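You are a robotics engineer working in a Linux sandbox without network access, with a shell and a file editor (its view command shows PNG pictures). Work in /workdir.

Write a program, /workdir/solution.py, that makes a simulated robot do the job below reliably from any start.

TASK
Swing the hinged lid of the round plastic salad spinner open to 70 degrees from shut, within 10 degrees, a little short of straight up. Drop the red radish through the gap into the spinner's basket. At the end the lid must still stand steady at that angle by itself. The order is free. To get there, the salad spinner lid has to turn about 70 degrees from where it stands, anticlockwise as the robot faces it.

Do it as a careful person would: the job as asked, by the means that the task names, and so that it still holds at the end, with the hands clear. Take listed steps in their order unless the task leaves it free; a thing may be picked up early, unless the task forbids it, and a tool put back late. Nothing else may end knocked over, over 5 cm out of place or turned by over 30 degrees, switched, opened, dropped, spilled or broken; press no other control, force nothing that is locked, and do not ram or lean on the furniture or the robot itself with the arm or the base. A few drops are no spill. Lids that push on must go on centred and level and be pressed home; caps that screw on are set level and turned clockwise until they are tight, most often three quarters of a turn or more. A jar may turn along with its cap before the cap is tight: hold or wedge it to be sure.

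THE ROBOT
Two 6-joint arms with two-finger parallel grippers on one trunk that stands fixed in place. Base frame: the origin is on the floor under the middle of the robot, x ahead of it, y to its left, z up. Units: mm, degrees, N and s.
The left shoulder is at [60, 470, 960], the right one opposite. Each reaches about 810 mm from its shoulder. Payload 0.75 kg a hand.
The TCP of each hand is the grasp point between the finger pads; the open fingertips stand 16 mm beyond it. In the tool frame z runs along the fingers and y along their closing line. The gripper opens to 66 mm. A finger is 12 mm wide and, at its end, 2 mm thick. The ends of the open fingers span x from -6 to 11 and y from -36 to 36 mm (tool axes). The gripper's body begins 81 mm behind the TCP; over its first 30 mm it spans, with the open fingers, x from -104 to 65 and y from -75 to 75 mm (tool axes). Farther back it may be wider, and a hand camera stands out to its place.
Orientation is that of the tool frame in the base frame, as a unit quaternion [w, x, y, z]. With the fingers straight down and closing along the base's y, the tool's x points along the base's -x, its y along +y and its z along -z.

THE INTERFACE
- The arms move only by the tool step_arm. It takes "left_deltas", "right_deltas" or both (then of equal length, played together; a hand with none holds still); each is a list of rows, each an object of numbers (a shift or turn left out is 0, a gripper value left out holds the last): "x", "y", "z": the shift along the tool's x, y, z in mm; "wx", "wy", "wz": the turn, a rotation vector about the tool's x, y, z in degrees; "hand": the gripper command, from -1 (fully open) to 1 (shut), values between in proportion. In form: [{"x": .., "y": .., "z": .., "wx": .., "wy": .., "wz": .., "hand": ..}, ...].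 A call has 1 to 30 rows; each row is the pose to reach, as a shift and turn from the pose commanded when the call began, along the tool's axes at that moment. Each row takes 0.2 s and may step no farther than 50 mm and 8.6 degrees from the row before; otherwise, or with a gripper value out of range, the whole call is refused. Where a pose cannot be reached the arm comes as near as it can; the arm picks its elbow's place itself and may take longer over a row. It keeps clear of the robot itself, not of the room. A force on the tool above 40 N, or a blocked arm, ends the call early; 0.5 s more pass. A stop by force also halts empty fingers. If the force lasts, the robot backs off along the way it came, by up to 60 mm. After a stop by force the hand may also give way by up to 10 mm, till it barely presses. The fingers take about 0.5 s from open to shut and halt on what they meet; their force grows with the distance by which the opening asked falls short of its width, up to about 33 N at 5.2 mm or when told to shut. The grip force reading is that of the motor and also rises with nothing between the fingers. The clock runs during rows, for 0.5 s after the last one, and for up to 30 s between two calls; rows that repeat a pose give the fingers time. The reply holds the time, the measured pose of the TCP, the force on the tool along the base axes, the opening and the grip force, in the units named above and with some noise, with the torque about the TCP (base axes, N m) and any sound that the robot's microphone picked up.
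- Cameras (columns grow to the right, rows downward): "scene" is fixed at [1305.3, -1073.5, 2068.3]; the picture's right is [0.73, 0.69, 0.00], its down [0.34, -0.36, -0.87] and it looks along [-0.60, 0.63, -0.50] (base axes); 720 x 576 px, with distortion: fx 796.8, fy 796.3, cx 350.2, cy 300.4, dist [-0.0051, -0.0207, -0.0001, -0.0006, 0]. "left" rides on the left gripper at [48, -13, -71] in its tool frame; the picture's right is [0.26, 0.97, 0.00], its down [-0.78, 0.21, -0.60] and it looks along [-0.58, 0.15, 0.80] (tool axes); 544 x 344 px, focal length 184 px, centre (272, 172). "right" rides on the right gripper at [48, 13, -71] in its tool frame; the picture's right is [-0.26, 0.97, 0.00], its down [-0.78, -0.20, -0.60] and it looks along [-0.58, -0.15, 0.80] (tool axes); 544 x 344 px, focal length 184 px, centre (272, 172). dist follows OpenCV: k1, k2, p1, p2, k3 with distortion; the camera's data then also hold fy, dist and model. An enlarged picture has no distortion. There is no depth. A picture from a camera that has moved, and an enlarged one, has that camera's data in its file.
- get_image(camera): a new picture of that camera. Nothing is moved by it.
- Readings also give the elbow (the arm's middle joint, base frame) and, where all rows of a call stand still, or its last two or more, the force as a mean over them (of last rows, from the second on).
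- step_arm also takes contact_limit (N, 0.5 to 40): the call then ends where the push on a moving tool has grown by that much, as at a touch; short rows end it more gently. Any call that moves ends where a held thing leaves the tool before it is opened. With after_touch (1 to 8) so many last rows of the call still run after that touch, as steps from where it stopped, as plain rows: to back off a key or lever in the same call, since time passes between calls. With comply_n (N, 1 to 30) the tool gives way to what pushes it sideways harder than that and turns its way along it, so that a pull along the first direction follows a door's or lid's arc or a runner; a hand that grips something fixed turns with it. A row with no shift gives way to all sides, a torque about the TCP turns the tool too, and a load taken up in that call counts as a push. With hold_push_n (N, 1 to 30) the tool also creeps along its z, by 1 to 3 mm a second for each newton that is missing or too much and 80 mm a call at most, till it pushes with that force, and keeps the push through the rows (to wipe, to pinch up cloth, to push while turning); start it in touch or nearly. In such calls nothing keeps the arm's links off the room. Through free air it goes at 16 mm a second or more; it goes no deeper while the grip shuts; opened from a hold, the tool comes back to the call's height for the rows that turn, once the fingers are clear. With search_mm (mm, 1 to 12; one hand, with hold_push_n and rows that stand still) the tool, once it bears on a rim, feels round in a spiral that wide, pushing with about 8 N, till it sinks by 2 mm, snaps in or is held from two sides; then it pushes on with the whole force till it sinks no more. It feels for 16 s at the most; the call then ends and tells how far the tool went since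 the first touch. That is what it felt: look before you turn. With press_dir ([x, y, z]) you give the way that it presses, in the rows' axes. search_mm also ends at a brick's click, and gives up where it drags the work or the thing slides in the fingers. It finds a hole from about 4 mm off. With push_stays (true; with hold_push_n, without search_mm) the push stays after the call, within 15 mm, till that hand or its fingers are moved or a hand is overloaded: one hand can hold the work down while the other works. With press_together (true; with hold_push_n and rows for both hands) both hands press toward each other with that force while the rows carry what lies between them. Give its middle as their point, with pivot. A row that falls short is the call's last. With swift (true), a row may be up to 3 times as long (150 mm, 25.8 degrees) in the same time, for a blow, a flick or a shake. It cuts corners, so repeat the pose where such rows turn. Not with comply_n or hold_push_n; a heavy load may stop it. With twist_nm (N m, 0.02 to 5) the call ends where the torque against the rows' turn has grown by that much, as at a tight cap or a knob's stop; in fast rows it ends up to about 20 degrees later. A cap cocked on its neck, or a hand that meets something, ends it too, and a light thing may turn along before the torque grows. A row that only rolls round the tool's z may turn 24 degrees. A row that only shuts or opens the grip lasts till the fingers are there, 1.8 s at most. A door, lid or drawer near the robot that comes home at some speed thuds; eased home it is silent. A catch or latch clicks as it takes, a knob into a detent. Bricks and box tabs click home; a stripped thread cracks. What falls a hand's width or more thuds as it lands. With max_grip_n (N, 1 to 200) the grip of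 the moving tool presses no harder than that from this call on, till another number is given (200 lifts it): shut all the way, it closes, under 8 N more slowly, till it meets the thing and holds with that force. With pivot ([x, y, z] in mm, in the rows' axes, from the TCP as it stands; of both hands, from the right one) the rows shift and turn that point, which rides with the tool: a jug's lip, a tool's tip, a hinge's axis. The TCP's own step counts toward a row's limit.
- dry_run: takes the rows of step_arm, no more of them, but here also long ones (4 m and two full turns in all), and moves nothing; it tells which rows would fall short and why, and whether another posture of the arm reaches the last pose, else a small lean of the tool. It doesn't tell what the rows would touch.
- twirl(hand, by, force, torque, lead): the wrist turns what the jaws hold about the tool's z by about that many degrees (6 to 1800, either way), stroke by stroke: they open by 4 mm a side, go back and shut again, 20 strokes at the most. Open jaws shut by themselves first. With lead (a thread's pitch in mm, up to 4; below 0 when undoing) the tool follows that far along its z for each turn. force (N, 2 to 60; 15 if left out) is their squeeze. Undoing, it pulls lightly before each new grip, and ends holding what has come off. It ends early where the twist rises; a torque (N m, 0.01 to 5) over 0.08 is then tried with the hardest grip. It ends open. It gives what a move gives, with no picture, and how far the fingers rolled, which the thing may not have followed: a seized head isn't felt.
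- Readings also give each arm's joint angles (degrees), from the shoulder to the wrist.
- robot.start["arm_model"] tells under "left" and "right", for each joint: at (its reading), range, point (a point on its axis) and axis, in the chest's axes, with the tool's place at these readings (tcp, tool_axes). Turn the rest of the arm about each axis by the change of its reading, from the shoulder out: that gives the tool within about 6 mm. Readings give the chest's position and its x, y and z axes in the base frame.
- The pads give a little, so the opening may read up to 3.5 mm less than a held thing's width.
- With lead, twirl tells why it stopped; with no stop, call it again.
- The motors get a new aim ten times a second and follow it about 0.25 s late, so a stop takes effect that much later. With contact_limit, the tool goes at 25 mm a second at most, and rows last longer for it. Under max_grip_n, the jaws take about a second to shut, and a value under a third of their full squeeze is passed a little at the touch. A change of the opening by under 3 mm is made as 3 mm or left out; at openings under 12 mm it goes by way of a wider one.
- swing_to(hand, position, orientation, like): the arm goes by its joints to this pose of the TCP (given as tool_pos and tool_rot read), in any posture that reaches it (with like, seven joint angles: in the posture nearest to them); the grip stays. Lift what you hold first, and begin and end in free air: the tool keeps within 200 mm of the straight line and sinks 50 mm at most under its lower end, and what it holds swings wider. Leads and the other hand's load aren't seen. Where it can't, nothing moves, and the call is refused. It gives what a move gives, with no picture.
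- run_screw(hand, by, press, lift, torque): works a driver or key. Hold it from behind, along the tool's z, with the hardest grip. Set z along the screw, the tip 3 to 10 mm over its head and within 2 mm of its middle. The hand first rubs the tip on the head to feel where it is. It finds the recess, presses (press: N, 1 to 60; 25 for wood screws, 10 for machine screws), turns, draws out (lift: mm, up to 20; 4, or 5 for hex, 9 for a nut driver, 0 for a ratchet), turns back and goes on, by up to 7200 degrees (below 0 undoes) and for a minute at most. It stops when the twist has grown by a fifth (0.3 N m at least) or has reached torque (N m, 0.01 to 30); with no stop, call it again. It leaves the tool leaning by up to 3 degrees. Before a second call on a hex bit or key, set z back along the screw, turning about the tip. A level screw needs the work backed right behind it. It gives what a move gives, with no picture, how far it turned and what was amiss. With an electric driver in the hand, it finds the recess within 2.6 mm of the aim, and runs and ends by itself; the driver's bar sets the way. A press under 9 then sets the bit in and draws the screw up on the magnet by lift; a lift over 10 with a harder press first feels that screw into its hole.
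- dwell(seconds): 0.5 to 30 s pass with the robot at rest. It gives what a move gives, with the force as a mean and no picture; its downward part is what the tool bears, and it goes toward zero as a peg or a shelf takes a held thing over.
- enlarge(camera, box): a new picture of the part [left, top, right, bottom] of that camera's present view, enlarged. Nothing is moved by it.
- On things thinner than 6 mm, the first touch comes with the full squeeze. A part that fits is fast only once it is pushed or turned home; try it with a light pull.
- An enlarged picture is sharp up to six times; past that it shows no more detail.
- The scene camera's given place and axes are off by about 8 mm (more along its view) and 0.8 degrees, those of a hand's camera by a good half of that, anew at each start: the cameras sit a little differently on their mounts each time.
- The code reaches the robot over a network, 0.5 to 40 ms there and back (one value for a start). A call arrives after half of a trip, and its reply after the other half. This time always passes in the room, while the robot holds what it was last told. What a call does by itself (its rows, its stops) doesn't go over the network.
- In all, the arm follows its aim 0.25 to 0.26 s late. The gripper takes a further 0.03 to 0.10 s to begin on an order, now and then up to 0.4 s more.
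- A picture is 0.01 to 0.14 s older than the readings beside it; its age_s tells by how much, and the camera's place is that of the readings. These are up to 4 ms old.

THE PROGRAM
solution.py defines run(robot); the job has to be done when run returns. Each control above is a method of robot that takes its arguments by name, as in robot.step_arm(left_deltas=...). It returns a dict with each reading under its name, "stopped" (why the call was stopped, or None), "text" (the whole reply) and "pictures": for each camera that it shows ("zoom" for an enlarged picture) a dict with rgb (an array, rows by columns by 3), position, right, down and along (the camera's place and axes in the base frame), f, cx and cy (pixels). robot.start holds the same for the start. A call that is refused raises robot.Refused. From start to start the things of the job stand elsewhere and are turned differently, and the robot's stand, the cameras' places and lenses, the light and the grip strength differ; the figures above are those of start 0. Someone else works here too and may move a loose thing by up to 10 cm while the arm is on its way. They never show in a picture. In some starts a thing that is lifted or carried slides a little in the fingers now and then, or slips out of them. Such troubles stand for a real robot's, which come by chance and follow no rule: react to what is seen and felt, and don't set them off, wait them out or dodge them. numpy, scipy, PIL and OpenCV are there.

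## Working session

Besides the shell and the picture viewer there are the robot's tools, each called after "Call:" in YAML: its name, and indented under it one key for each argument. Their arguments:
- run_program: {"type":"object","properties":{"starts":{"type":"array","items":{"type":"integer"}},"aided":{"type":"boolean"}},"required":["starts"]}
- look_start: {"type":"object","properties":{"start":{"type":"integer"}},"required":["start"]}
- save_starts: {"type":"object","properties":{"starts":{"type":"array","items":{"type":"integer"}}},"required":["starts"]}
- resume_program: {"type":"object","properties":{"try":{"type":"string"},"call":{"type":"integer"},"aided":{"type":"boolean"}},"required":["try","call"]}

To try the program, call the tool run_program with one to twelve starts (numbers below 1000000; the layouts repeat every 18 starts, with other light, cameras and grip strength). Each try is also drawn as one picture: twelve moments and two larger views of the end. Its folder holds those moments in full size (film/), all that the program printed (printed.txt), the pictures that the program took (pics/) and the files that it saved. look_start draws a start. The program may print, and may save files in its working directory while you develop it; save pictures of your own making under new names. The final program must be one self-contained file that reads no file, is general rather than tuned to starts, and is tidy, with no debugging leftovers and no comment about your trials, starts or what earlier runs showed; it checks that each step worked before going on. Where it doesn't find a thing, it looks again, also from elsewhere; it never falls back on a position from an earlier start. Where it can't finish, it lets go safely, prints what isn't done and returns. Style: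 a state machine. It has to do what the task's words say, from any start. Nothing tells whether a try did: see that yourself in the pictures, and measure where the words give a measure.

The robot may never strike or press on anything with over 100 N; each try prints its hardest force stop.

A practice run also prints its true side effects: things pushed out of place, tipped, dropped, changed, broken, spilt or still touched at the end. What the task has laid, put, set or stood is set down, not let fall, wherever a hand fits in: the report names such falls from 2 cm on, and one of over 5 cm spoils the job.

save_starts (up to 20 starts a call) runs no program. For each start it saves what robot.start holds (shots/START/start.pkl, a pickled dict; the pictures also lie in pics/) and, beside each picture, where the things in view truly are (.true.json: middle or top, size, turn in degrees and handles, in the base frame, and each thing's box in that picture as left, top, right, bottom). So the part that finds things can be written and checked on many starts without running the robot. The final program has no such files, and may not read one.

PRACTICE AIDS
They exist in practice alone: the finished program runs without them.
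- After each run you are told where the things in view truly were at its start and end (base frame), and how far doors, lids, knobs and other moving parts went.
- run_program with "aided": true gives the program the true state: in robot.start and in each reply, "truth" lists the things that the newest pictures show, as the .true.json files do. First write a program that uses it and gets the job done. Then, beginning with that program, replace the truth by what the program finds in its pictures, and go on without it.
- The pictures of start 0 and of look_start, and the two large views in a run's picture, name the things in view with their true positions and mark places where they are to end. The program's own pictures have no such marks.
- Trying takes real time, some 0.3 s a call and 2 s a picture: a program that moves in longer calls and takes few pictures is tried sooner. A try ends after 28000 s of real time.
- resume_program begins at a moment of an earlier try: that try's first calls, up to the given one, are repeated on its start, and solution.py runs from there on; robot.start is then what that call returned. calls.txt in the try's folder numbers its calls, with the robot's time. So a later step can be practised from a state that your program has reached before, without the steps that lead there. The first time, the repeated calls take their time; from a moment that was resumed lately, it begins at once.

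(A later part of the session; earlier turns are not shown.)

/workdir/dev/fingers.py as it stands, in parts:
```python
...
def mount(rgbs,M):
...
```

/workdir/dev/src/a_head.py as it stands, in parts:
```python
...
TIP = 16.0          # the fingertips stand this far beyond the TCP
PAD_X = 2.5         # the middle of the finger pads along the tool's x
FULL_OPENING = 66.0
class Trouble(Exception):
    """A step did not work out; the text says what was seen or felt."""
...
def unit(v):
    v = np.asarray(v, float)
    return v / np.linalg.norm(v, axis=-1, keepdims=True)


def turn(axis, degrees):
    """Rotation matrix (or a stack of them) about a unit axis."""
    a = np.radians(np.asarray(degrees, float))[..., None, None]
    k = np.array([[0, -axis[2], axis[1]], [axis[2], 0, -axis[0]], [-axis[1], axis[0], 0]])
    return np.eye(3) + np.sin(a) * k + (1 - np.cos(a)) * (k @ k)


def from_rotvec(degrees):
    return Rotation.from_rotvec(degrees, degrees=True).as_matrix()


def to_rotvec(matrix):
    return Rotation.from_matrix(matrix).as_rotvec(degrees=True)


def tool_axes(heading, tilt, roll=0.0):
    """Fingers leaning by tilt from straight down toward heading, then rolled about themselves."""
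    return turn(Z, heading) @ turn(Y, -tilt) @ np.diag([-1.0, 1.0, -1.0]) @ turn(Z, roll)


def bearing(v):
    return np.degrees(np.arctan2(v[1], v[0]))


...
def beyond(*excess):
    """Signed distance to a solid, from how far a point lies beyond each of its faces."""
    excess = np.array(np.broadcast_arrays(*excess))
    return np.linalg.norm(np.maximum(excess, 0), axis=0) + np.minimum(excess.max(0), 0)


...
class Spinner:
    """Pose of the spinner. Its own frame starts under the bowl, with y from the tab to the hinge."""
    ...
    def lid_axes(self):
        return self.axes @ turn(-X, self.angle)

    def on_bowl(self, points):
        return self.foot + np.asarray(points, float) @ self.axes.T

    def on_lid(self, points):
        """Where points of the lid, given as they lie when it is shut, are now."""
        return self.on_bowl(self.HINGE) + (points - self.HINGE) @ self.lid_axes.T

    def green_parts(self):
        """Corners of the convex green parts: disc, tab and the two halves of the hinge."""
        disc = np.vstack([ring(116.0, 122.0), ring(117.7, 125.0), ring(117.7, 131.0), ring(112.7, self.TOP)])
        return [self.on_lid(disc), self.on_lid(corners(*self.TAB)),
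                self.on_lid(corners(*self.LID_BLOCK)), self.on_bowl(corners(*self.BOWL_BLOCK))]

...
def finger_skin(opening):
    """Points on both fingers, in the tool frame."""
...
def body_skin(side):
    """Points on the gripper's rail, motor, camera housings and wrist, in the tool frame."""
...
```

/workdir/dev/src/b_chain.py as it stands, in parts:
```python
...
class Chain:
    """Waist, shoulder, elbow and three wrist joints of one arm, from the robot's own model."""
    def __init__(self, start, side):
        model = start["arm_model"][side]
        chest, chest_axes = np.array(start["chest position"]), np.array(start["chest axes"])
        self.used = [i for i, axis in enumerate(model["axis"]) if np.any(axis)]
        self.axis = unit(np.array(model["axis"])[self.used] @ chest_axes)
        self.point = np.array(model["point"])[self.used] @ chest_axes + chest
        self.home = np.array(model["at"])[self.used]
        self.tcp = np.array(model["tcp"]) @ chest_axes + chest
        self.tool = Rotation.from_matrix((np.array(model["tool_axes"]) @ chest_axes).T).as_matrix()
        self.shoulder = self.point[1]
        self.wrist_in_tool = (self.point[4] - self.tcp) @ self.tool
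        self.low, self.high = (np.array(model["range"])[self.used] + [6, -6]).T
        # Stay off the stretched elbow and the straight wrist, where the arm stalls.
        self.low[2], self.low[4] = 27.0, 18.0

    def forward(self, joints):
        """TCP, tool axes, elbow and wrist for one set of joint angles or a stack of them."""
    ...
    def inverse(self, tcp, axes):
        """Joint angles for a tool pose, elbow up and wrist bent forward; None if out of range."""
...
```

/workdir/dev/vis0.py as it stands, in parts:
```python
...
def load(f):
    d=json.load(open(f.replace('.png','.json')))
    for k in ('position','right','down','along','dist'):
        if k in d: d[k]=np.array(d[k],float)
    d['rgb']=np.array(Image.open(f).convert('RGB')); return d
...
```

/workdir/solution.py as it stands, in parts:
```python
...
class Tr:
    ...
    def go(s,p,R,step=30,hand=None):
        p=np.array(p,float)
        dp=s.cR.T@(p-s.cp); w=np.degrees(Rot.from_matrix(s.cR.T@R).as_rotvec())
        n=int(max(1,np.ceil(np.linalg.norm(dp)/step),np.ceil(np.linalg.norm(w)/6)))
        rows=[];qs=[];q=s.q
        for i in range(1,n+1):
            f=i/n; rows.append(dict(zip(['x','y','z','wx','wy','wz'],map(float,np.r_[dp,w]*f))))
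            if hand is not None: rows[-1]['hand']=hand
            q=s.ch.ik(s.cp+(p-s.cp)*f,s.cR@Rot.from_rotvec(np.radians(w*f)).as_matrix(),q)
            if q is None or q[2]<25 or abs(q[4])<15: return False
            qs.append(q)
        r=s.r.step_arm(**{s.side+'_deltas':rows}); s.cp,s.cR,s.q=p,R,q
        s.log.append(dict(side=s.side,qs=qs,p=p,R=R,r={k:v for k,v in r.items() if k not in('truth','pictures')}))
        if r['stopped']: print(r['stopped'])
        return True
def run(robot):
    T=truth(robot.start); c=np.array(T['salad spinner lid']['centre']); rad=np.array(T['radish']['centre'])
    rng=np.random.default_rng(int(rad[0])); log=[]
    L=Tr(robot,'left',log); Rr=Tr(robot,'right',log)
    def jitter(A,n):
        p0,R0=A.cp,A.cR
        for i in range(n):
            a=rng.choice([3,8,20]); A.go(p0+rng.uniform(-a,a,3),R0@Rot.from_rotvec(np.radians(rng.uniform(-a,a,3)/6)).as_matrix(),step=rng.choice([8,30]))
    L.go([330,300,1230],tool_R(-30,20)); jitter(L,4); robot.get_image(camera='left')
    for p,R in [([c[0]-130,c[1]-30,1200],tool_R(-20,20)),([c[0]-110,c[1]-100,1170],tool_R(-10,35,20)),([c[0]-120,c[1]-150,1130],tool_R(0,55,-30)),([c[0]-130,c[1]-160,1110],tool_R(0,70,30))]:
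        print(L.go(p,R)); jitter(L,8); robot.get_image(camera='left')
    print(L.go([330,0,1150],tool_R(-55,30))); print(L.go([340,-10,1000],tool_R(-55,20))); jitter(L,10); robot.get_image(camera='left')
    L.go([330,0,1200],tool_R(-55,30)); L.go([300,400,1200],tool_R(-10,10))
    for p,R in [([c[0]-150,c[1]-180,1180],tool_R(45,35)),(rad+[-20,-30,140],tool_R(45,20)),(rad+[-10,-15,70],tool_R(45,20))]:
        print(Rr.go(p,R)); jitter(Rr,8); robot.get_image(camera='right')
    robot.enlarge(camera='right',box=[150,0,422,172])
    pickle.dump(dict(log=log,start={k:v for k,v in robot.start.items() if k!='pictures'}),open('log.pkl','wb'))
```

```bash
cd /workdir/dev/src && cat > c_vision.py <<'EOF'


# ---------------------------------------------------------------- pictures

@dataclass(frozen=True)
class View:
    """A picture and its camera. A hand camera's direction is in doubt by a turn about pivot."""
    rgb: np.ndarray
    position: np.ndarray
    axes: np.ndarray
    focal: np.ndarray
    centre: np.ndarray
    radial: tuple
    pivot: np.ndarray
    blind: tuple = ()

    @classmethod
    def of(cls, picture):
        position = np.array(picture["position"], float)
        return cls(np.asarray(picture["rgb"], np.float32), position,
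                   np.array([picture["right"], picture["down"], picture["along"]], float),
                   np.array([picture["f"], picture.get("fy", picture["f"])], float),
                   np.array([picture["cx"], picture["cy"]], float) - 0.5,
                   tuple(picture.get("dist", (0, 0))[:2]), position)

    def turned(self, rotation):
        return replace(self, position=self.pivot + rotation @ (self.position - self.pivot),
                       axes=self.axes @ rotation.T)

    def depth(self, points):
        return (points - self.position) @ self.axes[2]

    def stretch(self, flat):
        r2 = np.minimum((flat ** 2).sum(-1, keepdims=True), 1.0)
        return 1 + self.radial[0] * r2 + self.radial[1] * r2 ** 2

    def project(self, points):
        q = (points - self.position) @ self.axes.T
        flat = q[..., :2] / np.maximum(q[..., 2:], 5.0)
        return flat * self.stretch(flat) * self.focal + self.centre

    def rays(self, pixels):
        flat = (np.asarray(pixels, float) - self.centre) / self.focal
        flat = flat / self.stretch(flat)
        return unit(flat @ self.axes[:2] + self.axes[2])

    def shows(self, pixels, border=4):
        """Which pixels lie in the picture and are not covered by the hand's own fingers."""
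        ok = ((pixels >= border) & (pixels < np.array(self.rgb.shape[1::-1]) - border)).all(-1)
        for polygon in self.blind:
            ok &= hull_distance(pixels, polygon) > border
        return ok


def hull_of(pixels):
    return cv2.convexHull(pixels.astype(np.float32), returnPoints=False)[:, 0]


def hull_distance(pixels, cloud):
    """How far pixels lie outside the convex hull of a cloud of pixels; negative inside."""
    hull = cloud[hull_of(cloud)]
    edge = np.roll(hull, -1, 0) - hull
    normal = edge[:, ::-1] * [1, -1] / np.maximum(np.linalg.norm(edge, axis=1, keepdims=True), 1e-9)
    return (pixels @ normal.T - (hull * normal).sum(1)).max(-1)


def sample(image, pixels):
    u, v = np.moveaxis(pixels.astype(np.float32), -1, 0)
    return cv2.remap(image, u, v, cv2.INTER_LINEAR, borderMode=cv2.BORDER_REPLICATE)


def greenness(rgb):
    return np.log(rgb + 8.0) @ np.array([-2.0, 3.0, -1.0], np.float32)


def redness(rgb):
    return np.log(rgb + 8.0) @ np.array([1.0, -1.8, 0.8], np.float32)


def green_mask(view):
    rgb = cv2.GaussianBlur(view.rgb, (0, 0), 1.0)
    return ((greenness(rgb) > 0.5) & (rgb[..., 1] > 0.96 * rgb[..., 0])).astype(np.uint8)


def outlines(mask, least_area):
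    found, _ = cv2.findContours(mask, cv2.RETR_EXTERNAL, cv2.CHAIN_APPROX_NONE)
    found = sorted(found, key=cv2.contourArea, reverse=True)
    return [c[:, 0].astype(float) for c in found if cv2.contourArea(c) >= least_area]


# ---------------------------------------------------------------- seeing the spinner

def silhouette(view, spinner):
    """Visible samples of the green outline: corner indices, share between them, pixel, normal."""
    samples, clouds, first = [], [], 0
    for number, part in enumerate(spinner.green_parts()):
        ahead = np.flatnonzero(view.depth(part) > 15)
        if len(ahead) >= 4:
            pixels = view.project(part)
            clouds.append((number, pixels[ahead]))
            hull = ahead[hull_of(pixels[ahead])]
            for a, b in zip(hull, np.roll(hull, -1)):
                edge = pixels[b] - pixels[a]
                length = np.hypot(*edge)
                count = int(np.clip(length / (2.5 if number else 5.0), 1, 12)) if length > 1 else 0
                for t in (np.arange(count) + 0.5) / max(count, 1):
                    samples.append((number, first + a, first + b, t, *(pixels[a] + t * edge),
                                    edge[1] / length, -edge[0] / length))
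        first += len(part)
    samples = np.array(samples).reshape(-1, 8)
    keep = view.shows(samples[:, 4:6])
    for number, cloud in clouds:
        keep &= (samples[:, 0] == number) | (hull_distance(samples[:, 4:6], cloud) > 2)
    samples = samples[keep]
    return samples[:, 1:3].astype(int), samples[:, 3:4], samples[:, 4:6], samples[:, 6:8]


def green_edges(image, pixels, normals, reach):
    """Along each normal, the offset at which green ends, and whether there is such an edge."""
    offsets = np.arange(-reach - 3, reach + 3.1, 0.5)
    colours = sample(image, pixels[:, None] + normals[:, None] * offsets[:, None])
    green = greenness(colours)
    inside, outside = green[:, :-12], green[:, 12:]
    step = np.linalg.norm(colours[:, 7:-5] - colours[:, 5:-7], axis=2)
    strength = np.sqrt(step) * np.clip(inside - outside, 0, 0.6) * (inside > 0.15) * (outside < 0.65)
    return offsets[6:-6][strength.argmax(1)], strength.max(1) > 0.5


def fit_spinner(view, guess, doubt, reaches=(24, 16, 10, 6, 4, 3)):
    """Fit the green outline. doubt is the spread of x, y, z, yaw, lid angle and the camera's turn.

    Returns the spinner, the turn found for the camera and the share of the outline that matches.
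    """
    image = cv2.GaussianBlur(view.rgb, (0, 0), 0.7)
    doubt = np.array([*doubt[:5], *[doubt[5]] * 3], float)

    def unpack(state):
        change = state * doubt
        return (Spinner(guess.foot + change[:3], guess.yaw + change[3], guess.angle + change[4]),
                from_rotvec(change[5:]))

    def misfit(state, ends, share, edges, normals, scale):
        spinner, rotation = unpack(state)
        pixels = view.turned(rotation).project(np.vstack(spinner.green_parts()))
        off = ((pixels[ends[:, 0]] * (1 - share) + pixels[ends[:, 1]] * share - edges) * normals).sum(1)
        return np.r_[np.sign(off) * np.sqrt(np.log1p((off / scale) ** 2)) * 0.7, state]

    state = np.zeros(8)
    for reach in (*reaches, None):
        spinner, rotation = unpack(state)
        ends, share, pixels, normals = silhouette(view.turned(rotation), spinner)
        if len(pixels) < 25:
            return guess, np.eye(3), 0.0
        offsets, found = green_edges(image, pixels, normals, reach or 3)
        if reach is None or found.sum() < 15:
            return spinner, rotation, float(np.mean(found & (np.abs(offsets) <= 1.5)))
        edges = pixels + normals * offsets[:, None]
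        state = least_squares(misfit, state, max_nfev=15, args=(
            ends[found], share[found], edges[found], normals[found], reach / 4)).x


def outline_score(view, mask, spinner, gap):
    """How much greener it is just inside a supposed outline than just outside."""
    _, _, pixels, normals = silhouette(view, spinner)
    if len(pixels) < 25:
        return 0.0
    inside, outside = (sample(mask, (pixels + side * gap * normals)[None])[0] for side in (-1, 1))
    return float(np.sum(inside * (1 - outside)) / (len(pixels) + 20))


def circle_through(points):
    """The circle that most of the plane points lie on: middle, radius and their number."""
    rng = np.random.default_rng(0)
    best = (None, 0.0, 0)
    for _ in range(300):
        trio = points[rng.choice(len(points), 3, replace=False)]
        solution = np.linalg.lstsq(np.c_[2 * trio, np.ones(3)], (trio ** 2).sum(1), rcond=None)[0]
        distances = np.linalg.norm(points - solution[:2], axis=1)
        radius = np.linalg.norm(trio[0] - solution[:2])
        votes = np.sum(np.abs(distances - radius) < 0.04 * radius)
        if votes > best[2] and 0.6 < radius / Spinner.RADIUS < 1.6:
            best = (solution[:2], radius, votes)
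    return best


def find_shut_spinner(view, level, turn_doubt):
    """Look for the level green disc, whose size gives its distance. level is a rough height for it."""
    mask = green_mask(view)
    best = (None, np.eye(3), 0.0)
    for outline in outlines(mask, 600)[:4]:
        rays = view.rays(outline[view.shows(outline)])
        rays = rays[rays[:, 2] < -0.1]
        if len(rays) < 40:
            continue
        middle, radius, votes = circle_through((rays * ((level - view.position[2]) / rays[:, 2:]))[:, :2])
        if votes < 30:
            continue
        lid = view.position + np.r_[middle, level - view.position[2]] * Spinner.RADIUS / radius
        if not (200 < lid[0] < 900 and abs(lid[1]) < 700 and abs(lid[2] - level) < 300):
            continue
        round_fit = fit_spinner(view, Spinner(lid - (Spinner.TOP - 6) * Z), (30, 30, 30, 0.01, 0.01, turn_doubt))
        turned = view.turned(round_fit[1])
        yaws = [replace(round_fit[0], yaw=yaw) for yaw in range(-60, 61, 3)]
        guess = max(yaws, key=lambda s: outline_score(turned, mask.astype(np.float32), s, 2.5))
        spinner, rotation, match = fit_spinner(turned, guess, (15, 15, 15, 5, 0.01, turn_doubt), (6, 4, 3))
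        if match > best[2]:
            best = (spinner, rotation @ round_fit[1], match)
    return best


def find_lid_angle(view, spinner, doubt):
    """Fit a spinner that stands about where it did, whatever its lid's angle is now."""
    mask = green_mask(view).astype(np.float32)
    angles = [replace(spinner, angle=angle) for angle in range(0, 102, 2)]
    angles.sort(key=lambda s: -outline_score(view, mask, s, 7))
    fits = [fit_spinner(view, guess, doubt, (14, 9, 6, 4, 3)) for guess in (spinner, angles[0], angles[3])]
    return max(fits, key=lambda fit: fit[2])


# ---------------------------------------------------------------- seeing the fingers

class Mount:
    """Finds how far a hand camera sits off its stated place, from the edges of the open fingers."""

    EDGE = np.array([[10.9, 57.2, -14.0], [7.5, 33.3, TIP], [-2.5, 33.3, TIP], [-14.3, 36.7, -14.0]])

    def __init__(self):
        self.offset = np.zeros(3)
        self.edges = [self.EDGE[i:i + 2] * [1, side, 1] for side in (-1, 1) for i in range(3)]
        self.evidence = [0.0] * len(self.edges)

    def learn(self, view):
        """Add one more picture, its camera given in the tool frame."""
        smooth = cv2.GaussianBlur(np.log(view.rgb + 20), (0, 0), 1.2)
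        du, dv = cv2.Sobel(smooth, cv2.CV_32F, 1, 0), cv2.Sobel(smooth, cv2.CV_32F, 0, 1)
        for i, ends in enumerate(self.edges):
            u, v = unit(np.diff(view.project(ends), axis=0)[0])
            across, along = (np.linalg.norm(d, axis=2) for d in (du * v - dv * u, du * u + dv * v))
            self.evidence[i] = self.evidence[i] + np.sqrt(np.maximum(across - along, 0))
        offset = np.zeros(3)
        for span, step in ((18.0, 1.2), (1.5, 0.25)):
            trials = offset + np.array(list(itertools.product(np.arange(-span, span + 0.01, step), repeat=3)))
            score = 0
            for (a, b), evidence in zip(self.edges, self.evidence):
                points = np.linspace(a, b, int(np.linalg.norm(b - a) / 1.5))[1:-1]
                pixels = view.project(points - trials[:, None])
                score = score + ndimage.map_coordinates(evidence, pixels.T[::-1], order=1).sum(0)
            offset = trials[np.argmax(score)]
        self.offset = offset
EOF
cat > d_arm.py <<'EOF'


# ---------------------------------------------------------------- moving an arm

class Room:
    """What the arms must keep off: counter, spinner, the wall behind and the lamps above."""

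    HEADROOM = 620.0
    DEPTH = 820.0
    LITTER = 25.0   # all but the fingers also keep above small things that lie on the counter

    def __init__(self, spinner):
        self.spinner = spinner
        self.counter = spinner.foot[2]

    def distance(self, points, floor=0.0):
        return np.min([self.spinner.distance(points), points[..., 2] - self.counter - floor,
                       self.counter + self.HEADROOM - points[..., 2], self.DEPTH - points[..., 0]], axis=0)


class Arm:
    """One arm with its hand and camera. Poses are true ones; skew turns read tool axes into them."""

    def __init__(self, robot, side):
        self.robot, self.side = robot, side
        self.chain = Chain(robot.start, side)
        self.body = body_skin(side)
        self.mount = Mount()
        self.skew = np.eye(3)
        self.pictures = 0
        self.take(robot.start)
        self.aim = self.joints - np.mean(self.play(self.joints), axis=0)
        self.view_from(robot.start["pictures"][side])

    def take(self, reply):
        w, x, y, z = reply[f"{self.side}_tool_rot"]
        self.read_axes = Rotation.from_quat([x, y, z, w]).as_matrix()
        self.tcp = np.array(reply[f"{self.side}_tool_pos"], float)
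        self.joints = np.array(reply[f"{self.side}_joint angles"], float)[self.chain.used]
        self.opening = reply[f"{self.side}_gripper_width"]
        self.stopped = reply["stopped"]

    @property
    def axes(self):
        return self.skew @ self.read_axes

    def solve(self, tcp, axes):
        return self.chain.inverse(tcp, self.skew.T @ axes)

    def look(self):
        reply = self.robot.get_image(camera=self.side)
        self.take(reply)
        return self.view_from(reply["pictures"][self.side])

    def view_from(self, picture):
        view = View.of(picture)
        in_tool = replace(view, position=(view.position - self.tcp) @ self.read_axes,
                          axes=view.axes @ self.read_axes)
        if self.opening > FULL_OPENING - 1 and self.pictures < 6:
            self.mount.learn(in_tool)
            self.pictures += 1
        in_tool = replace(in_tool, position=in_tool.position + self.mount.offset)
        fingers = finger_skin(self.opening)
        blind = tuple(in_tool.project(fingers[fingers[:, 1] * side >= 0]) for side in (-1, 1))
        return replace(view, position=self.tcp + self.axes @ in_tool.position,
                       axes=in_tool.axes @ self.axes.T, pivot=self.tcp, blind=blind)

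    def play(self, joints):
        """Reading minus command of each joint after a move up and after a move down its scale."""
        lever = np.linalg.norm((self.chain.forward(joints)[3] - self.chain.shoulder)[:2]) / 500 - 1
        return (np.array([-0.15, 0.0 + 1.2 * lever, -0.5, -0.2, -0.3, -0.1]),
                np.array([0.15, 2.3 + 3.0 * lever, 0.5, 0.2, 0.3, 0.1]))

    def follow(self, path, boldness=0.9, **options):
        """Run through joint sets, one a row, leading each joint by its play. False if stopped."""
        lag, before, aims = self.joints - self.aim, self.joints, []
        for joints in path:
            low, high = self.play(joints)
            low, high = (low + high) / 2 + np.array([[-1], [1]]) * boldness * (high - low) / 2
            wanted = np.where(joints - before > 0.08, np.minimum(lag, low),
                              np.where(joints - before < -0.08, np.maximum(lag, high), lag))
            if len(path) > 3:
                wanted = np.clip(wanted, low - 0.5, high + 0.5)
            lag = lag + np.clip(wanted - lag, -1.3, 1.3)
            aims.append(joints - lag)
            before = np.where(np.abs(joints - before) > 0.08, joints, before)
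        aims.append(path[-1] - wanted)
        for first in range(0, len(aims), 30):
            if not self.send(np.array(aims[first:first + 30]), **options):
                return False
        return True

    def send(self, aims, hand=None, **limits):
        origin, frame = self.chain.forward(self.aim)[:2]
        tcps, axes = self.chain.forward(aims)[:2]
        deltas = np.c_[(tcps - origin) @ frame, to_rotvec(frame.T @ axes)]
        rows = [dict(zip(("x", "y", "z", "wx", "wy", "wz"), map(float, row))) for row in deltas]
        if hand is not None:
            rows[0]["hand"] = hand
        self.take(self.robot.step_arm(**{f"{self.side}_deltas": rows}, **limits))
        low, high = self.play(self.joints)
        if self.stopped:
            self.aim = self.joints - (low + high) / 2
        else:
            self.aim = self.joints - np.clip(self.joints - aims[-1], low - 1.0, high + 1.0)
        return not self.stopped

    def spaced(self, waypoints, step):
        """Joint sets along straight joint moves, at most step mm and 5 degrees of the tool apart."""
        path = []
        for a, b in zip(waypoints, waypoints[1:]):
            tcps, axes = self.chain.forward(np.linspace(a, b, 11))[:2]
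            shift = np.linalg.norm(np.diff(tcps, axis=0), axis=1).max()
            swing = np.linalg.norm(to_rotvec(axes[1:] @ axes[:-1].transpose(0, 2, 1)), axis=1).max()
            count = int(np.ceil(10 * max(shift / step, swing / 5, np.abs(b - a).max() / 70, 0.01)))
            path += list(np.linspace(a, b, count + 1)[1:])
        return path

    def slide(self, poses, step=10.0, boldness=0.9, **options):
        """Move through nearby tool poses. False if the move was stopped."""
        waypoints = [self.solve(*pose) for pose in poses]
        if any(joints is None for joints in waypoints):
            raise Trouble(f"a pose lies out of the {self.side} arm's reach")
        return self.follow(self.spaced([self.joints, *waypoints], step), boldness, **options)

    def settle(self, tcp, axes, tolerance=1.5, **options):
        """Go to a nearby pose and correct until the readings agree with it."""
        for boldness in (0.9, 0.75, 0.6, 0.5, 0.4):
            if not self.slide([(tcp, axes)], 8.0, boldness, **options):
                return False
            if np.linalg.norm(self.tcp - tcp) < tolerance:
                break
        return True

    def clearance(self, joints, room):
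        """Least distance of the hand and forearm from the room, over a stack of joint sets."""
        tcps, axes, elbows, wrists = self.chain.forward(np.atleast_2d(joints))
        to_base = (self.skew @ axes).transpose(0, 2, 1)
        fingers, body = (skin @ to_base + tcps[:, None] for skin in (finger_skin(self.opening), self.body))
        own_base = beyond(np.linalg.norm((body - self.chain.shoulder)[..., :2], axis=-1) - 110,
                          body[..., 2] - self.chain.shoulder[2] - 120)
        return min(room.distance(fingers).min(), room.distance(body, room.LITTER).min(), own_base.min(),
                   room.distance(np.linspace(elbows, wrists, 9)).min() - 40)

    def travel(self, goal, room, margin=30.0, step=28.0):
        """Go to far joint angles by a way that keeps off the room. False if the move was stopped."""
        start = self.joints
        ends = [self.clearance(joints, room) - 3 for joints in (start, goal)]

        def is_clear(waypoints):
            path = np.array(self.spaced(waypoints, 25.0))
            need = np.minimum(margin, np.minimum(ends[0] + 4 * np.arange(len(path)),
                                                 ends[1] + 4 * np.arange(len(path))[::-1]))
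            return all(self.clearance(path[i], room) >= need[i] for i in np.argsort(np.arange(len(path)) % 5))

        rng = np.random.default_rng(0)
        spread = np.array([15, 25, 25, 25, 25, 25])
        routes = [[start, (start + goal) / 2 + spread * rng.normal(size=6), goal] for _ in range(200)]
        routes += [[start, start + spread * rng.normal(size=6), goal + spread * rng.normal(size=6), goal]
                   for _ in range(400)]
        routes = [r for r in routes if all(np.all((j > self.chain.low) & (j < self.chain.high)) for j in r[1:-1])]
        routes.sort(key=lambda r: np.linalg.norm(np.diff(r, axis=0) / spread, axis=1).sum())
        for route in [[start, goal], *routes]:
            if is_clear(route):
                return self.follow(self.spaced(route, step))
        raise Trouble(f"no free way for the {self.side} arm")

    def grip(self, hand, **limits):
        return self.send(np.array([self.aim] * 3), hand=hand, **limits)
EOF
cat > ../e_try1.py <<'EOF'

def viewpoints(arm, target, room, tilts, distances, headings):
    for distance, tilt, heading in itertools.product(distances, tilts, headings):
        axes = tool_axes(bearing(target - arm.chain.shoulder) + heading, tilt)
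        joints = arm.solve(target - axes @ [-30, 0, distance], axes)
        if joints is not None and arm.clearance(joints, room) > 35:
            yield joints

def plan_hook(arm, spinner):
    shut = replace(spinner, angle=0.0); F = finger_skin(FULL_OPENING); best = None
    for h, t, r in itertools.product(range(-10, 26, 5), range(75, 101, 5), (-120,-105,-90, 60, 75, 90)):
        R = tool_axes(h, t, r); tip = np.array([PAD_X, -np.sign(R[2,1]) * FULL_OPENING / 2, TIP])
        p = np.array([2, -132, 115]) - R @ tip
        P = F @ R.T + p; under = (np.abs(P[:,0]) < 19) & (P[:,1] > -142) & (F[:,1] * tip[1] >= 0); p[2] += 124 - P[under, 2].max()
        qs = [arm.solve(s.on_lid(p), s.lid_axes @ R) for s in [replace(spinner, angle=a) for a in (-3, 35, 76)]]
        if any(q is None or q[2]<32 for q in qs) or np.abs(np.diff(qs, axis=0)).max() > 70: continue
        cf = min(shut.distance(shut.on_bowl(F @ R.T + p - [0,0,d]), tab=False).min() for d in (0, 12)); cb = min(shut.distance(shut.on_bowl(arm.body @ R.T + p - [0,0,d])).min() for d in (0, 12))
        sc = min(cf, cb - 6) - 0.05*abs(t-90)
        if best is None or sc > best[0]: best = (sc, p, R, (h,t,r,cf,cb))
    print('hook', np.round(best[3]))
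    return best[1:3]

def run(robot):
    np.set_printoptions(suppress=True, precision=1, linewidth=160)
    def ang():
        t=robot.get_image(camera='scene')['truth']; t=t if isinstance(t,list) else t['things']
        print('   LID',[(x['now'],x['pivot']) for x in t if x['name']=='salad spinner lid'])
    def say(n,f): print(n,f[0].foot,round(f[0].yaw,1),round(f[0].angle,1),'turn',to_rotvec(f[1]),'match',round(f[2],2),'mount',L.mount.offset)
    L = Arm(robot, 'left')
    f = find_shut_spinner(View.of(robot.start['pictures']['scene']), 1040, 0.3); say('scene',f); sp = f[0]
    L.travel(next(viewpoints(L, sp.on_lid(sp.TOP*Z), Room(sp), (35,45,55), (200,240), (15,0,30))), Room(sp))
    f = fit_spinner(L.look(), sp, (30,30,30,1,.01,4), (40,30,20,12,6,4,3)); say('hand',f); sp=f[0]; L.skew=f[1]@L.skew
    p,R = plan_hook(L, sp)
    def pose(a,off=(0,0,0)):
        s=replace(sp,angle=a); return s.on_lid(p+off), s.lid_axes@R
    L.travel(L.solve(*pose(0,-R[:,2]*75+[0,-5,10])), Room(sp))
    f = fit_spinner(L.look(), sp, (5,5,5,.7,.01,2)); say('pre',f); sp=f[0]; L.skew=f[1]@L.skew
    L.settle(*pose(0,-R[:,2]*40+[0,0,-12]))
    f = fit_spinner(L.look(), sp, (4,4,4,.5,.01,1.5),(10,6,4,3)); say('pre2',f); sp=f[0]; L.skew=f[1]@L.skew
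    L.settle(*pose(0,[0,0,-12]),tolerance=2.5); print('in',L.tcp-pose(0,[0,0,-12])[0],L.stopped); L.look()
    a0=0
    for a in (8,20,35,50,70):
        L.slide([pose(x) for x in np.linspace(a0,a,5)],step=7); print(a,'err',L.tcp-pose(a)[0],L.stopped); ang()
        f = fit_spinner(L.look(), replace(sp,angle=a), (4,4,4,.5,4,1.5),(14,10,6,4,3)); say('  at',f)
        L.slide([pose(a,[0,0,-15])],step=7); robot.dwell(seconds=3); ang(); a0=a
    L.slide([pose(70,-R[:,2]*d+[0,-d/4,-15]) for d in (30,60,90)]); sp=replace(sp,angle=70)
    f=find_lid_angle(L.look(),sp,(4,4,4,.5,10,2)); say('out',f)
    for tg,tl,hd in ((sp.on_lid(sp.TOP*Z),(70,60,80),(55,45,35)),(sp.on_bowl(80*Z),(40,50,60),(30,20,10))):
        L.travel(next(viewpoints(L, tg, Room(sp), tl, (200,240,280), hd)), Room(sp))
        f=find_lid_angle(L.look(),sp,(4,4,4,.5,10,2)); say('view',f)
    S=View.of(robot.start['pictures']['scene']); u=S.project(sp.on_bowl(170*Z)); w=S.focal[0]*230/S.depth(sp.foot)
    robot.enlarge(camera='scene',box=[max(0,u[0]-w),max(0,u[1]-w),min(720,u[0]+w),min(576,u[1]+w)])
    robot.dwell(seconds=20); ang()
EOF
cd .. && cat src/a_head.py src/b_chain.py src/c_vision.py src/d_arm.py > core.py && cat core.py e_try1.py > ../solution.py && cat > t_scene.py <<'EOF'
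from core import *
import pickle,json,time
np.set_printoptions(suppress=True,precision=1,linewidth=160)
E=[]
for s in range(36):
    d=pickle.load(open(f'/workdir/shots/{s}/start.pkl','rb')); t=json.load(open(f'/workdir/shots/{s}/pics/000_scene.true.json'))['things']
    c=[x for x in t if x['name']=='salad spinner lid'][0]['centre']; t0=time.time()
    sp,r,m=find_shut_spinner(View.of(d['pictures']['scene']),1040,.3)
    if sp is None: print(s,'none'); continue
    E.append([*(sp.foot-[c[0],c[1],910]),sp.yaw,m*100,time.time()-t0])
    if abs(sp.yaw)>1.5 or m<.7 or np.abs(E[-1][:3]).max()>25: print(s,np.array(E[-1]))
print(np.mean(E,0),np.std(E,0))
EOF
python3 t_scene.py
```

```text
1 [19.7 13.  -7.7  0.2 58.2  0.4]
7 [-29.8   3.9  -9.9   0.4 100.    0.4]
18 [-26.6 -10.7 -40.5   1.3  87.3   0.4]
23 [ 3.2 -6.4 -3.8 -0.5 57.   0.4]
26 [27.4  5.5 -9.3 -0.6 94.   0.4]
29 [10.7  2.8  0.4  0.9 60.2  0.4]
33 [12.7  4.3 31.   0.2 95.7  0.4]
[-1.4  0.1 -2.5  0.1 92.6  0.4] [12.3  9.6 11.4  0.5 10.7  0. ]
```

```bash
cd /workdir/dev && ls -la . src && cat src/a_head.py src/b_chain.py
```

```text
.:
total 132
drwxr-xr-x 3 agent agent  4096 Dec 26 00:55 .
drwxr-xr-x 8 agent agent  4096 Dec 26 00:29 ..
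-rw-r--r-- 1 agent agent  1218 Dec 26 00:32 armx.py
-rw-r--r-- 1 agent agent 29170 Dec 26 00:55 core.py
-rw-r--r-- 1 agent agent  3805 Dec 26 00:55 e_try1.py
-rw-r--r-- 1 agent agent  2069 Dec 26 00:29 explore1.py
-rw-r--r-- 1 agent agent  1148 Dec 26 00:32 explore2.py
-rw-r--r-- 1 agent agent   631 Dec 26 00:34 explore3.py
-rw-r--r-- 1 agent agent  2494 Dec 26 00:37 explore4.py
-rw-r--r-- 1 agent agent  2795 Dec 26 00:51 fingers.py
-rw-r--r-- 1 agent agent  1903 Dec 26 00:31 fitgeo.py
-rw-r--r-- 1 agent agent   919 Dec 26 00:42 fric.py
-rw-r--r-- 1 agent agent  1059 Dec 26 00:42 fric2.py
-rw-r--r-- 1 agent agent  1258 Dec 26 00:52 fric3.py
-rw-r--r-- 1 agent agent   874 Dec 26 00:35 grid.py
-rw-r--r-- 1 agent agent  1688 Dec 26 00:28 kin.py
-rw-r--r-- 1 agent agent  4583 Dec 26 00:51 lidfit.py
-rw-r--r-- 1 agent agent   654 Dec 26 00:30 mont.py
-rw-r--r-- 1 agent agent   494 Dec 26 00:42 ref.py
-rw-r--r-- 1 agent agent  1447 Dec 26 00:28 room.py
drwxr-xr-x 2 agent agent  4096 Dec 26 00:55 src
-rw-r--r-- 1 agent agent  1671 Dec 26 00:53 t_hook.py
-rw-r--r-- 1 agent agent   657 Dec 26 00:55 t_scene.py
-rw-r--r-- 1 agent agent   988 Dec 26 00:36 tips0.py
-rw-r--r-- 1 agent agent  1645 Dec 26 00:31 vis0.py

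src:
total 44
drwxr-xr-x 2 agent agent  4096 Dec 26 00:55 .
drwxr-xr-x 3 agent agent  4096 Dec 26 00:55 ..
-rw-r--r-- 1 agent agent  5987 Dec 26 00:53 a_head.py
-rw-r--r-- 1 agent agent  3273 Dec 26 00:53 b_chain.py
-rw-r--r-- 1 agent agent 11412 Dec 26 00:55 c_vision.py
-rw-r--r-- 1 agent agent  8498 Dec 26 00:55 d_arm.py
"""Swing the salad spinner's lid open to 70 degrees and drop the radish into its basket.

Lengths are in mm and angles in degrees, in the robot's base frame unless said otherwise.
"""
import itertools
from dataclasses import dataclass, replace

import cv2
import numpy as np
from scipy import ndimage
from scipy.optimize import least_squares
from scipy.spatial.transform import Rotation

X, Y, Z = np.eye(3)

LID_GOAL = 70.0
RADISH_RADIUS = 14.6
TIP = 16.0          # the fingertips stand this far beyond the TCP
PAD_X = 2.5         # the middle of the finger pads along the tool's x
FULL_OPENING = 66.0


class Trouble(Exception):
    """A step did not work out; the text says what was seen or felt."""


# ---------------------------------------------------------------- geometry

def unit(v):
    v = np.asarray(v, float)
    return v / np.linalg.norm(v, axis=-1, keepdims=True)


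def turn(axis, degrees):
    """Rotation matrix (or a stack of them) about a unit axis."""
    a = np.radians(np.asarray(degrees, float))[..., None, None]
    k = np.array([[0, -axis[2], axis[1]], [axis[2], 0, -axis[0]], [-axis[1], axis[0], 0]])
    return np.eye(3) + np.sin(a) * k + (1 - np.cos(a)) * (k @ k)


def from_rotvec(degrees):
    return Rotation.from_rotvec(degrees, degrees=True).as_matrix()


def to_rotvec(matrix):
    return Rotation.from_matrix(matrix).as_rotvec(degrees=True)


def tool_axes(heading, tilt, roll=0.0):
    """Fingers leaning by tilt from straight down toward heading, then rolled about themselves."""
    return turn(Z, heading) @ turn(Y, -tilt) @ np.diag([-1.0, 1.0, -1.0]) @ turn(Z, roll)


def bearing(v):
    return np.degrees(np.arctan2(v[1], v[0]))


def corners(low, high):
    return np.array(list(itertools.product(*zip(low, high))), float)


def ring(radius, height, count=48):
    a = np.arange(count) * 2 * np.pi / count
    return np.c_[radius * np.cos(a), radius * np.sin(a), np.full(count, height)]


def box_skin(low, high, spacing=12.0):
    """Points on the surface of a box."""
    axes = [np.linspace(a, b, int(np.ceil((b - a) / spacing)) + 1) for a, b in zip(low, high)]
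    points = np.array(list(itertools.product(*axes)))
    return points[((points == low) | (points == high)).any(1)]


def beyond(*excess):
    """Signed distance to a solid, from how far a point lies beyond each of its faces."""
    excess = np.array(np.broadcast_arrays(*excess))
    return np.linalg.norm(np.maximum(excess, 0), axis=0) + np.minimum(excess.max(0), 0)


def box_distance(points, low, high):
    return beyond(*np.moveaxis(np.maximum(np.subtract(low, points), points - high), -1, 0))


# ---------------------------------------------------------------- the spinner and the hand

@dataclass(frozen=True)
class Spinner:
    """Pose of the spinner. Its own frame starts under the bowl, with y from the tab to the hinge."""
    foot: np.ndarray
    yaw: float = 0.0
    angle: float = 0.0

    RADIUS = 118.0
    RIM = 121.0
    TOP = 136.0
    FLOOR = 14.0
    HINGE = np.array([0.0, 127.0, 126.0])
    TAB = ((-17.5, -141.0, 124.0), (17.5, -110.0, 132.0))
    LID_BLOCK = ((-16.0, 110.0, 122.0), (16.0, 132.5, 130.5))
    BOWL_BLOCK = ((-19.0, 112.0, 91.0), (19.0, 135.0, 115.5))

    @property
    def axes(self):
        return turn(Z, self.yaw)

    @property
    def lid_axes(self):
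        return self.axes @ turn(-X, self.angle)

    def on_bowl(self, points):
        return self.foot + np.asarray(points, float) @ self.axes.T

    def on_lid(self, points):
        """Where points of the lid, given as they lie when it is shut, are now."""
        return self.on_bowl(self.HINGE) + (points - self.HINGE) @ self.lid_axes.T

    def green_parts(self):
        """Corners of the convex green parts: disc, tab and the two halves of the hinge."""
        disc = np.vstack([ring(116.0, 122.0), ring(117.7, 125.0), ring(117.7, 131.0), ring(112.7, self.TOP)])
        return [self.on_lid(disc), self.on_lid(corners(*self.TAB)),
                self.on_lid(corners(*self.LID_BLOCK)), self.on_bowl(corners(*self.BOWL_BLOCK))]

    def distance(self, points, tab=True):
        """Signed distance from points to the bowl with its basket, the lid and the crank."""
        p = (points - self.foot) @ self.axes
        r, z = np.hypot(p[..., 0], p[..., 1]), p[..., 2]
        rise = np.clip(z / self.RIM, 0, 1)
        outer, inner = 100 + 16 * rise, 80 + 22 * rise
        q = self.HINGE + (points - self.on_bowl(self.HINGE)) @ self.lid_axes
        lid_r, lid_z = np.hypot(q[..., 0], q[..., 1]), q[..., 2]
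        parts = [beyond(np.maximum(r - outer, inner - r), z - self.RIM),
                 beyond(r - outer, z - self.FLOOR),
                 beyond(lid_r - self.RADIUS, np.maximum(lid_z - self.TOP, self.RIM - lid_z)),
                 beyond(lid_r - 74, np.maximum(lid_z - self.TOP - 62, self.TOP - lid_z)),
                 box_distance(p, (-22, 110, 88), (22, 137, 134))]
        if tab:
            parts.append(box_distance(q, *self.TAB))
        return np.min(parts, axis=0)


def finger_skin(opening):
    """Points on both fingers, in the tool frame."""
    points = []
    for back in (0, 4, 8, 13, 18, 24, 31, 39, 48, 57, 66):
        inner, outer = opening / 2 + 0.11 * back, opening / 2 + min(2 + 0.42 * back, 26)
        for across, y, side in itertools.product((-1, 0, 1), (inner, outer), (-1, 1)):
            points.append((PAD_X + across * (5 + 0.34 * back), side * y, TIP - back))
    return np.array(points)


def body_skin(side):
    """Points on the gripper's rail, motor, camera housings and wrist, in the tool frame."""
    camera_y = -13 if side == "left" else 13
    boxes = [((-20, -60, -72), (24, 60, -56)), ((-20, -76, -98), (24, 76, -72)),
             ((-42, -30, -135), (32, 30, -98)), ((-112, -24, -140), (-42, 24, -95)),
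             ((24, camera_y - 12, -97), (65, camera_y + 12, -68))]
    wrist = [ring(42, z, 12) for z in range(-230, -130, 20)]
    return np.vstack([box_skin(*box, spacing=16) for box in boxes] + wrist)


# ---------------------------------------------------------------- kinematics

class Chain:
    """Waist, shoulder, elbow and three wrist joints of one arm, from the robot's own model."""

    def __init__(self, start, side):
        model = start["arm_model"][side]
        chest, chest_axes = np.array(start["chest position"]), np.array(start["chest axes"])
        self.used = [i for i, axis in enumerate(model["axis"]) if np.any(axis)]
        self.axis = unit(np.array(model["axis"])[self.used] @ chest_axes)
        self.point = np.array(model["point"])[self.used] @ chest_axes + chest
        self.home = np.array(model["at"])[self.used]
        self.tcp = np.array(model["tcp"]) @ chest_axes + chest
        self.tool = Rotation.from_matrix((np.array(model["tool_axes"]) @ chest_axes).T).as_matrix()
        self.shoulder = self.point[1]
        self.wrist_in_tool = (self.point[4] - self.tcp) @ self.tool
        self.low, self.high = (np.array(model["range"])[self.used] + [6, -6]).T
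        # Stay off the stretched elbow and the straight wrist, where the arm stalls.
        self.low[2], self.low[4] = 27.0, 18.0

    def forward(self, joints):
        """TCP, tool axes, elbow and wrist for one set of joint angles or a stack of them."""
        joints = np.asarray(joints, float)
        axes, shift, places = np.eye(3), np.zeros(3), []
        for i, (axis, point) in enumerate(zip(self.axis, self.point)):
            places.append(axes @ point + shift)
            axes = axes @ turn(axis, joints[..., i] - self.home[i])
            shift = places[-1] - axes @ point
        return axes @ self.tcp + shift, axes @ self.tool, places[2], places[4]

    def inverse(self, tcp, axes):
        """Joint angles for a tool pose, elbow up and wrist bent forward; None if out of range."""
        upper, fore = self.point[2] - self.shoulder, self.point[4] - self.point[2]
        to_wrist = tcp + axes @ self.wrist_in_tool - self.shoulder
        a, b, c = (np.linalg.norm(v) for v in (upper, fore, to_wrist))
        if not abs(a - b) < c < a + b:
            return None
        outward = np.cross(self.axis[1], Z)
        upper_pitch, fore_pitch = (np.degrees(np.arctan2(v[2], v @ outward)) for v in (upper, fore))
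        pitch = np.degrees(np.arcsin(to_wrist[2] / c) + np.arccos((a * a + c * c - b * b) / (2 * a * c)))
        bend = np.degrees(np.arccos((c * c - a * a - b * b) / (2 * a * b)))
        change = [(bearing(to_wrist) - bearing(outward)) * self.axis[0][2],
                  upper_pitch - pitch, bend - (upper_pitch - fore_pitch)]
        arm = turn(self.axis[0], change[0]) @ turn(self.axis[1], change[1]) @ turn(self.axis[2], change[2])
        unbend = turn(self.axis[4], self.home[4])
        basis = np.c_[self.axis[3], self.axis[4], np.cross(self.axis[3], self.axis[4])]
        m = basis.T @ arm.T @ axes @ self.tool.T @ unbend @ basis
        sense = np.sign(self.axis[3] @ unbend.T @ self.axis[5])
        change += [np.degrees(np.arctan2(m[1, 0], -m[2, 0])),
                   np.degrees(np.arccos(np.clip(m[0, 0], -1, 1))) - self.home[4],
                   np.degrees(np.arctan2(m[0, 1], m[0, 2])) * sense]
        joints = self.home + change
        return joints if np.all((joints >= self.low) & (joints <= self.high)) else None
```

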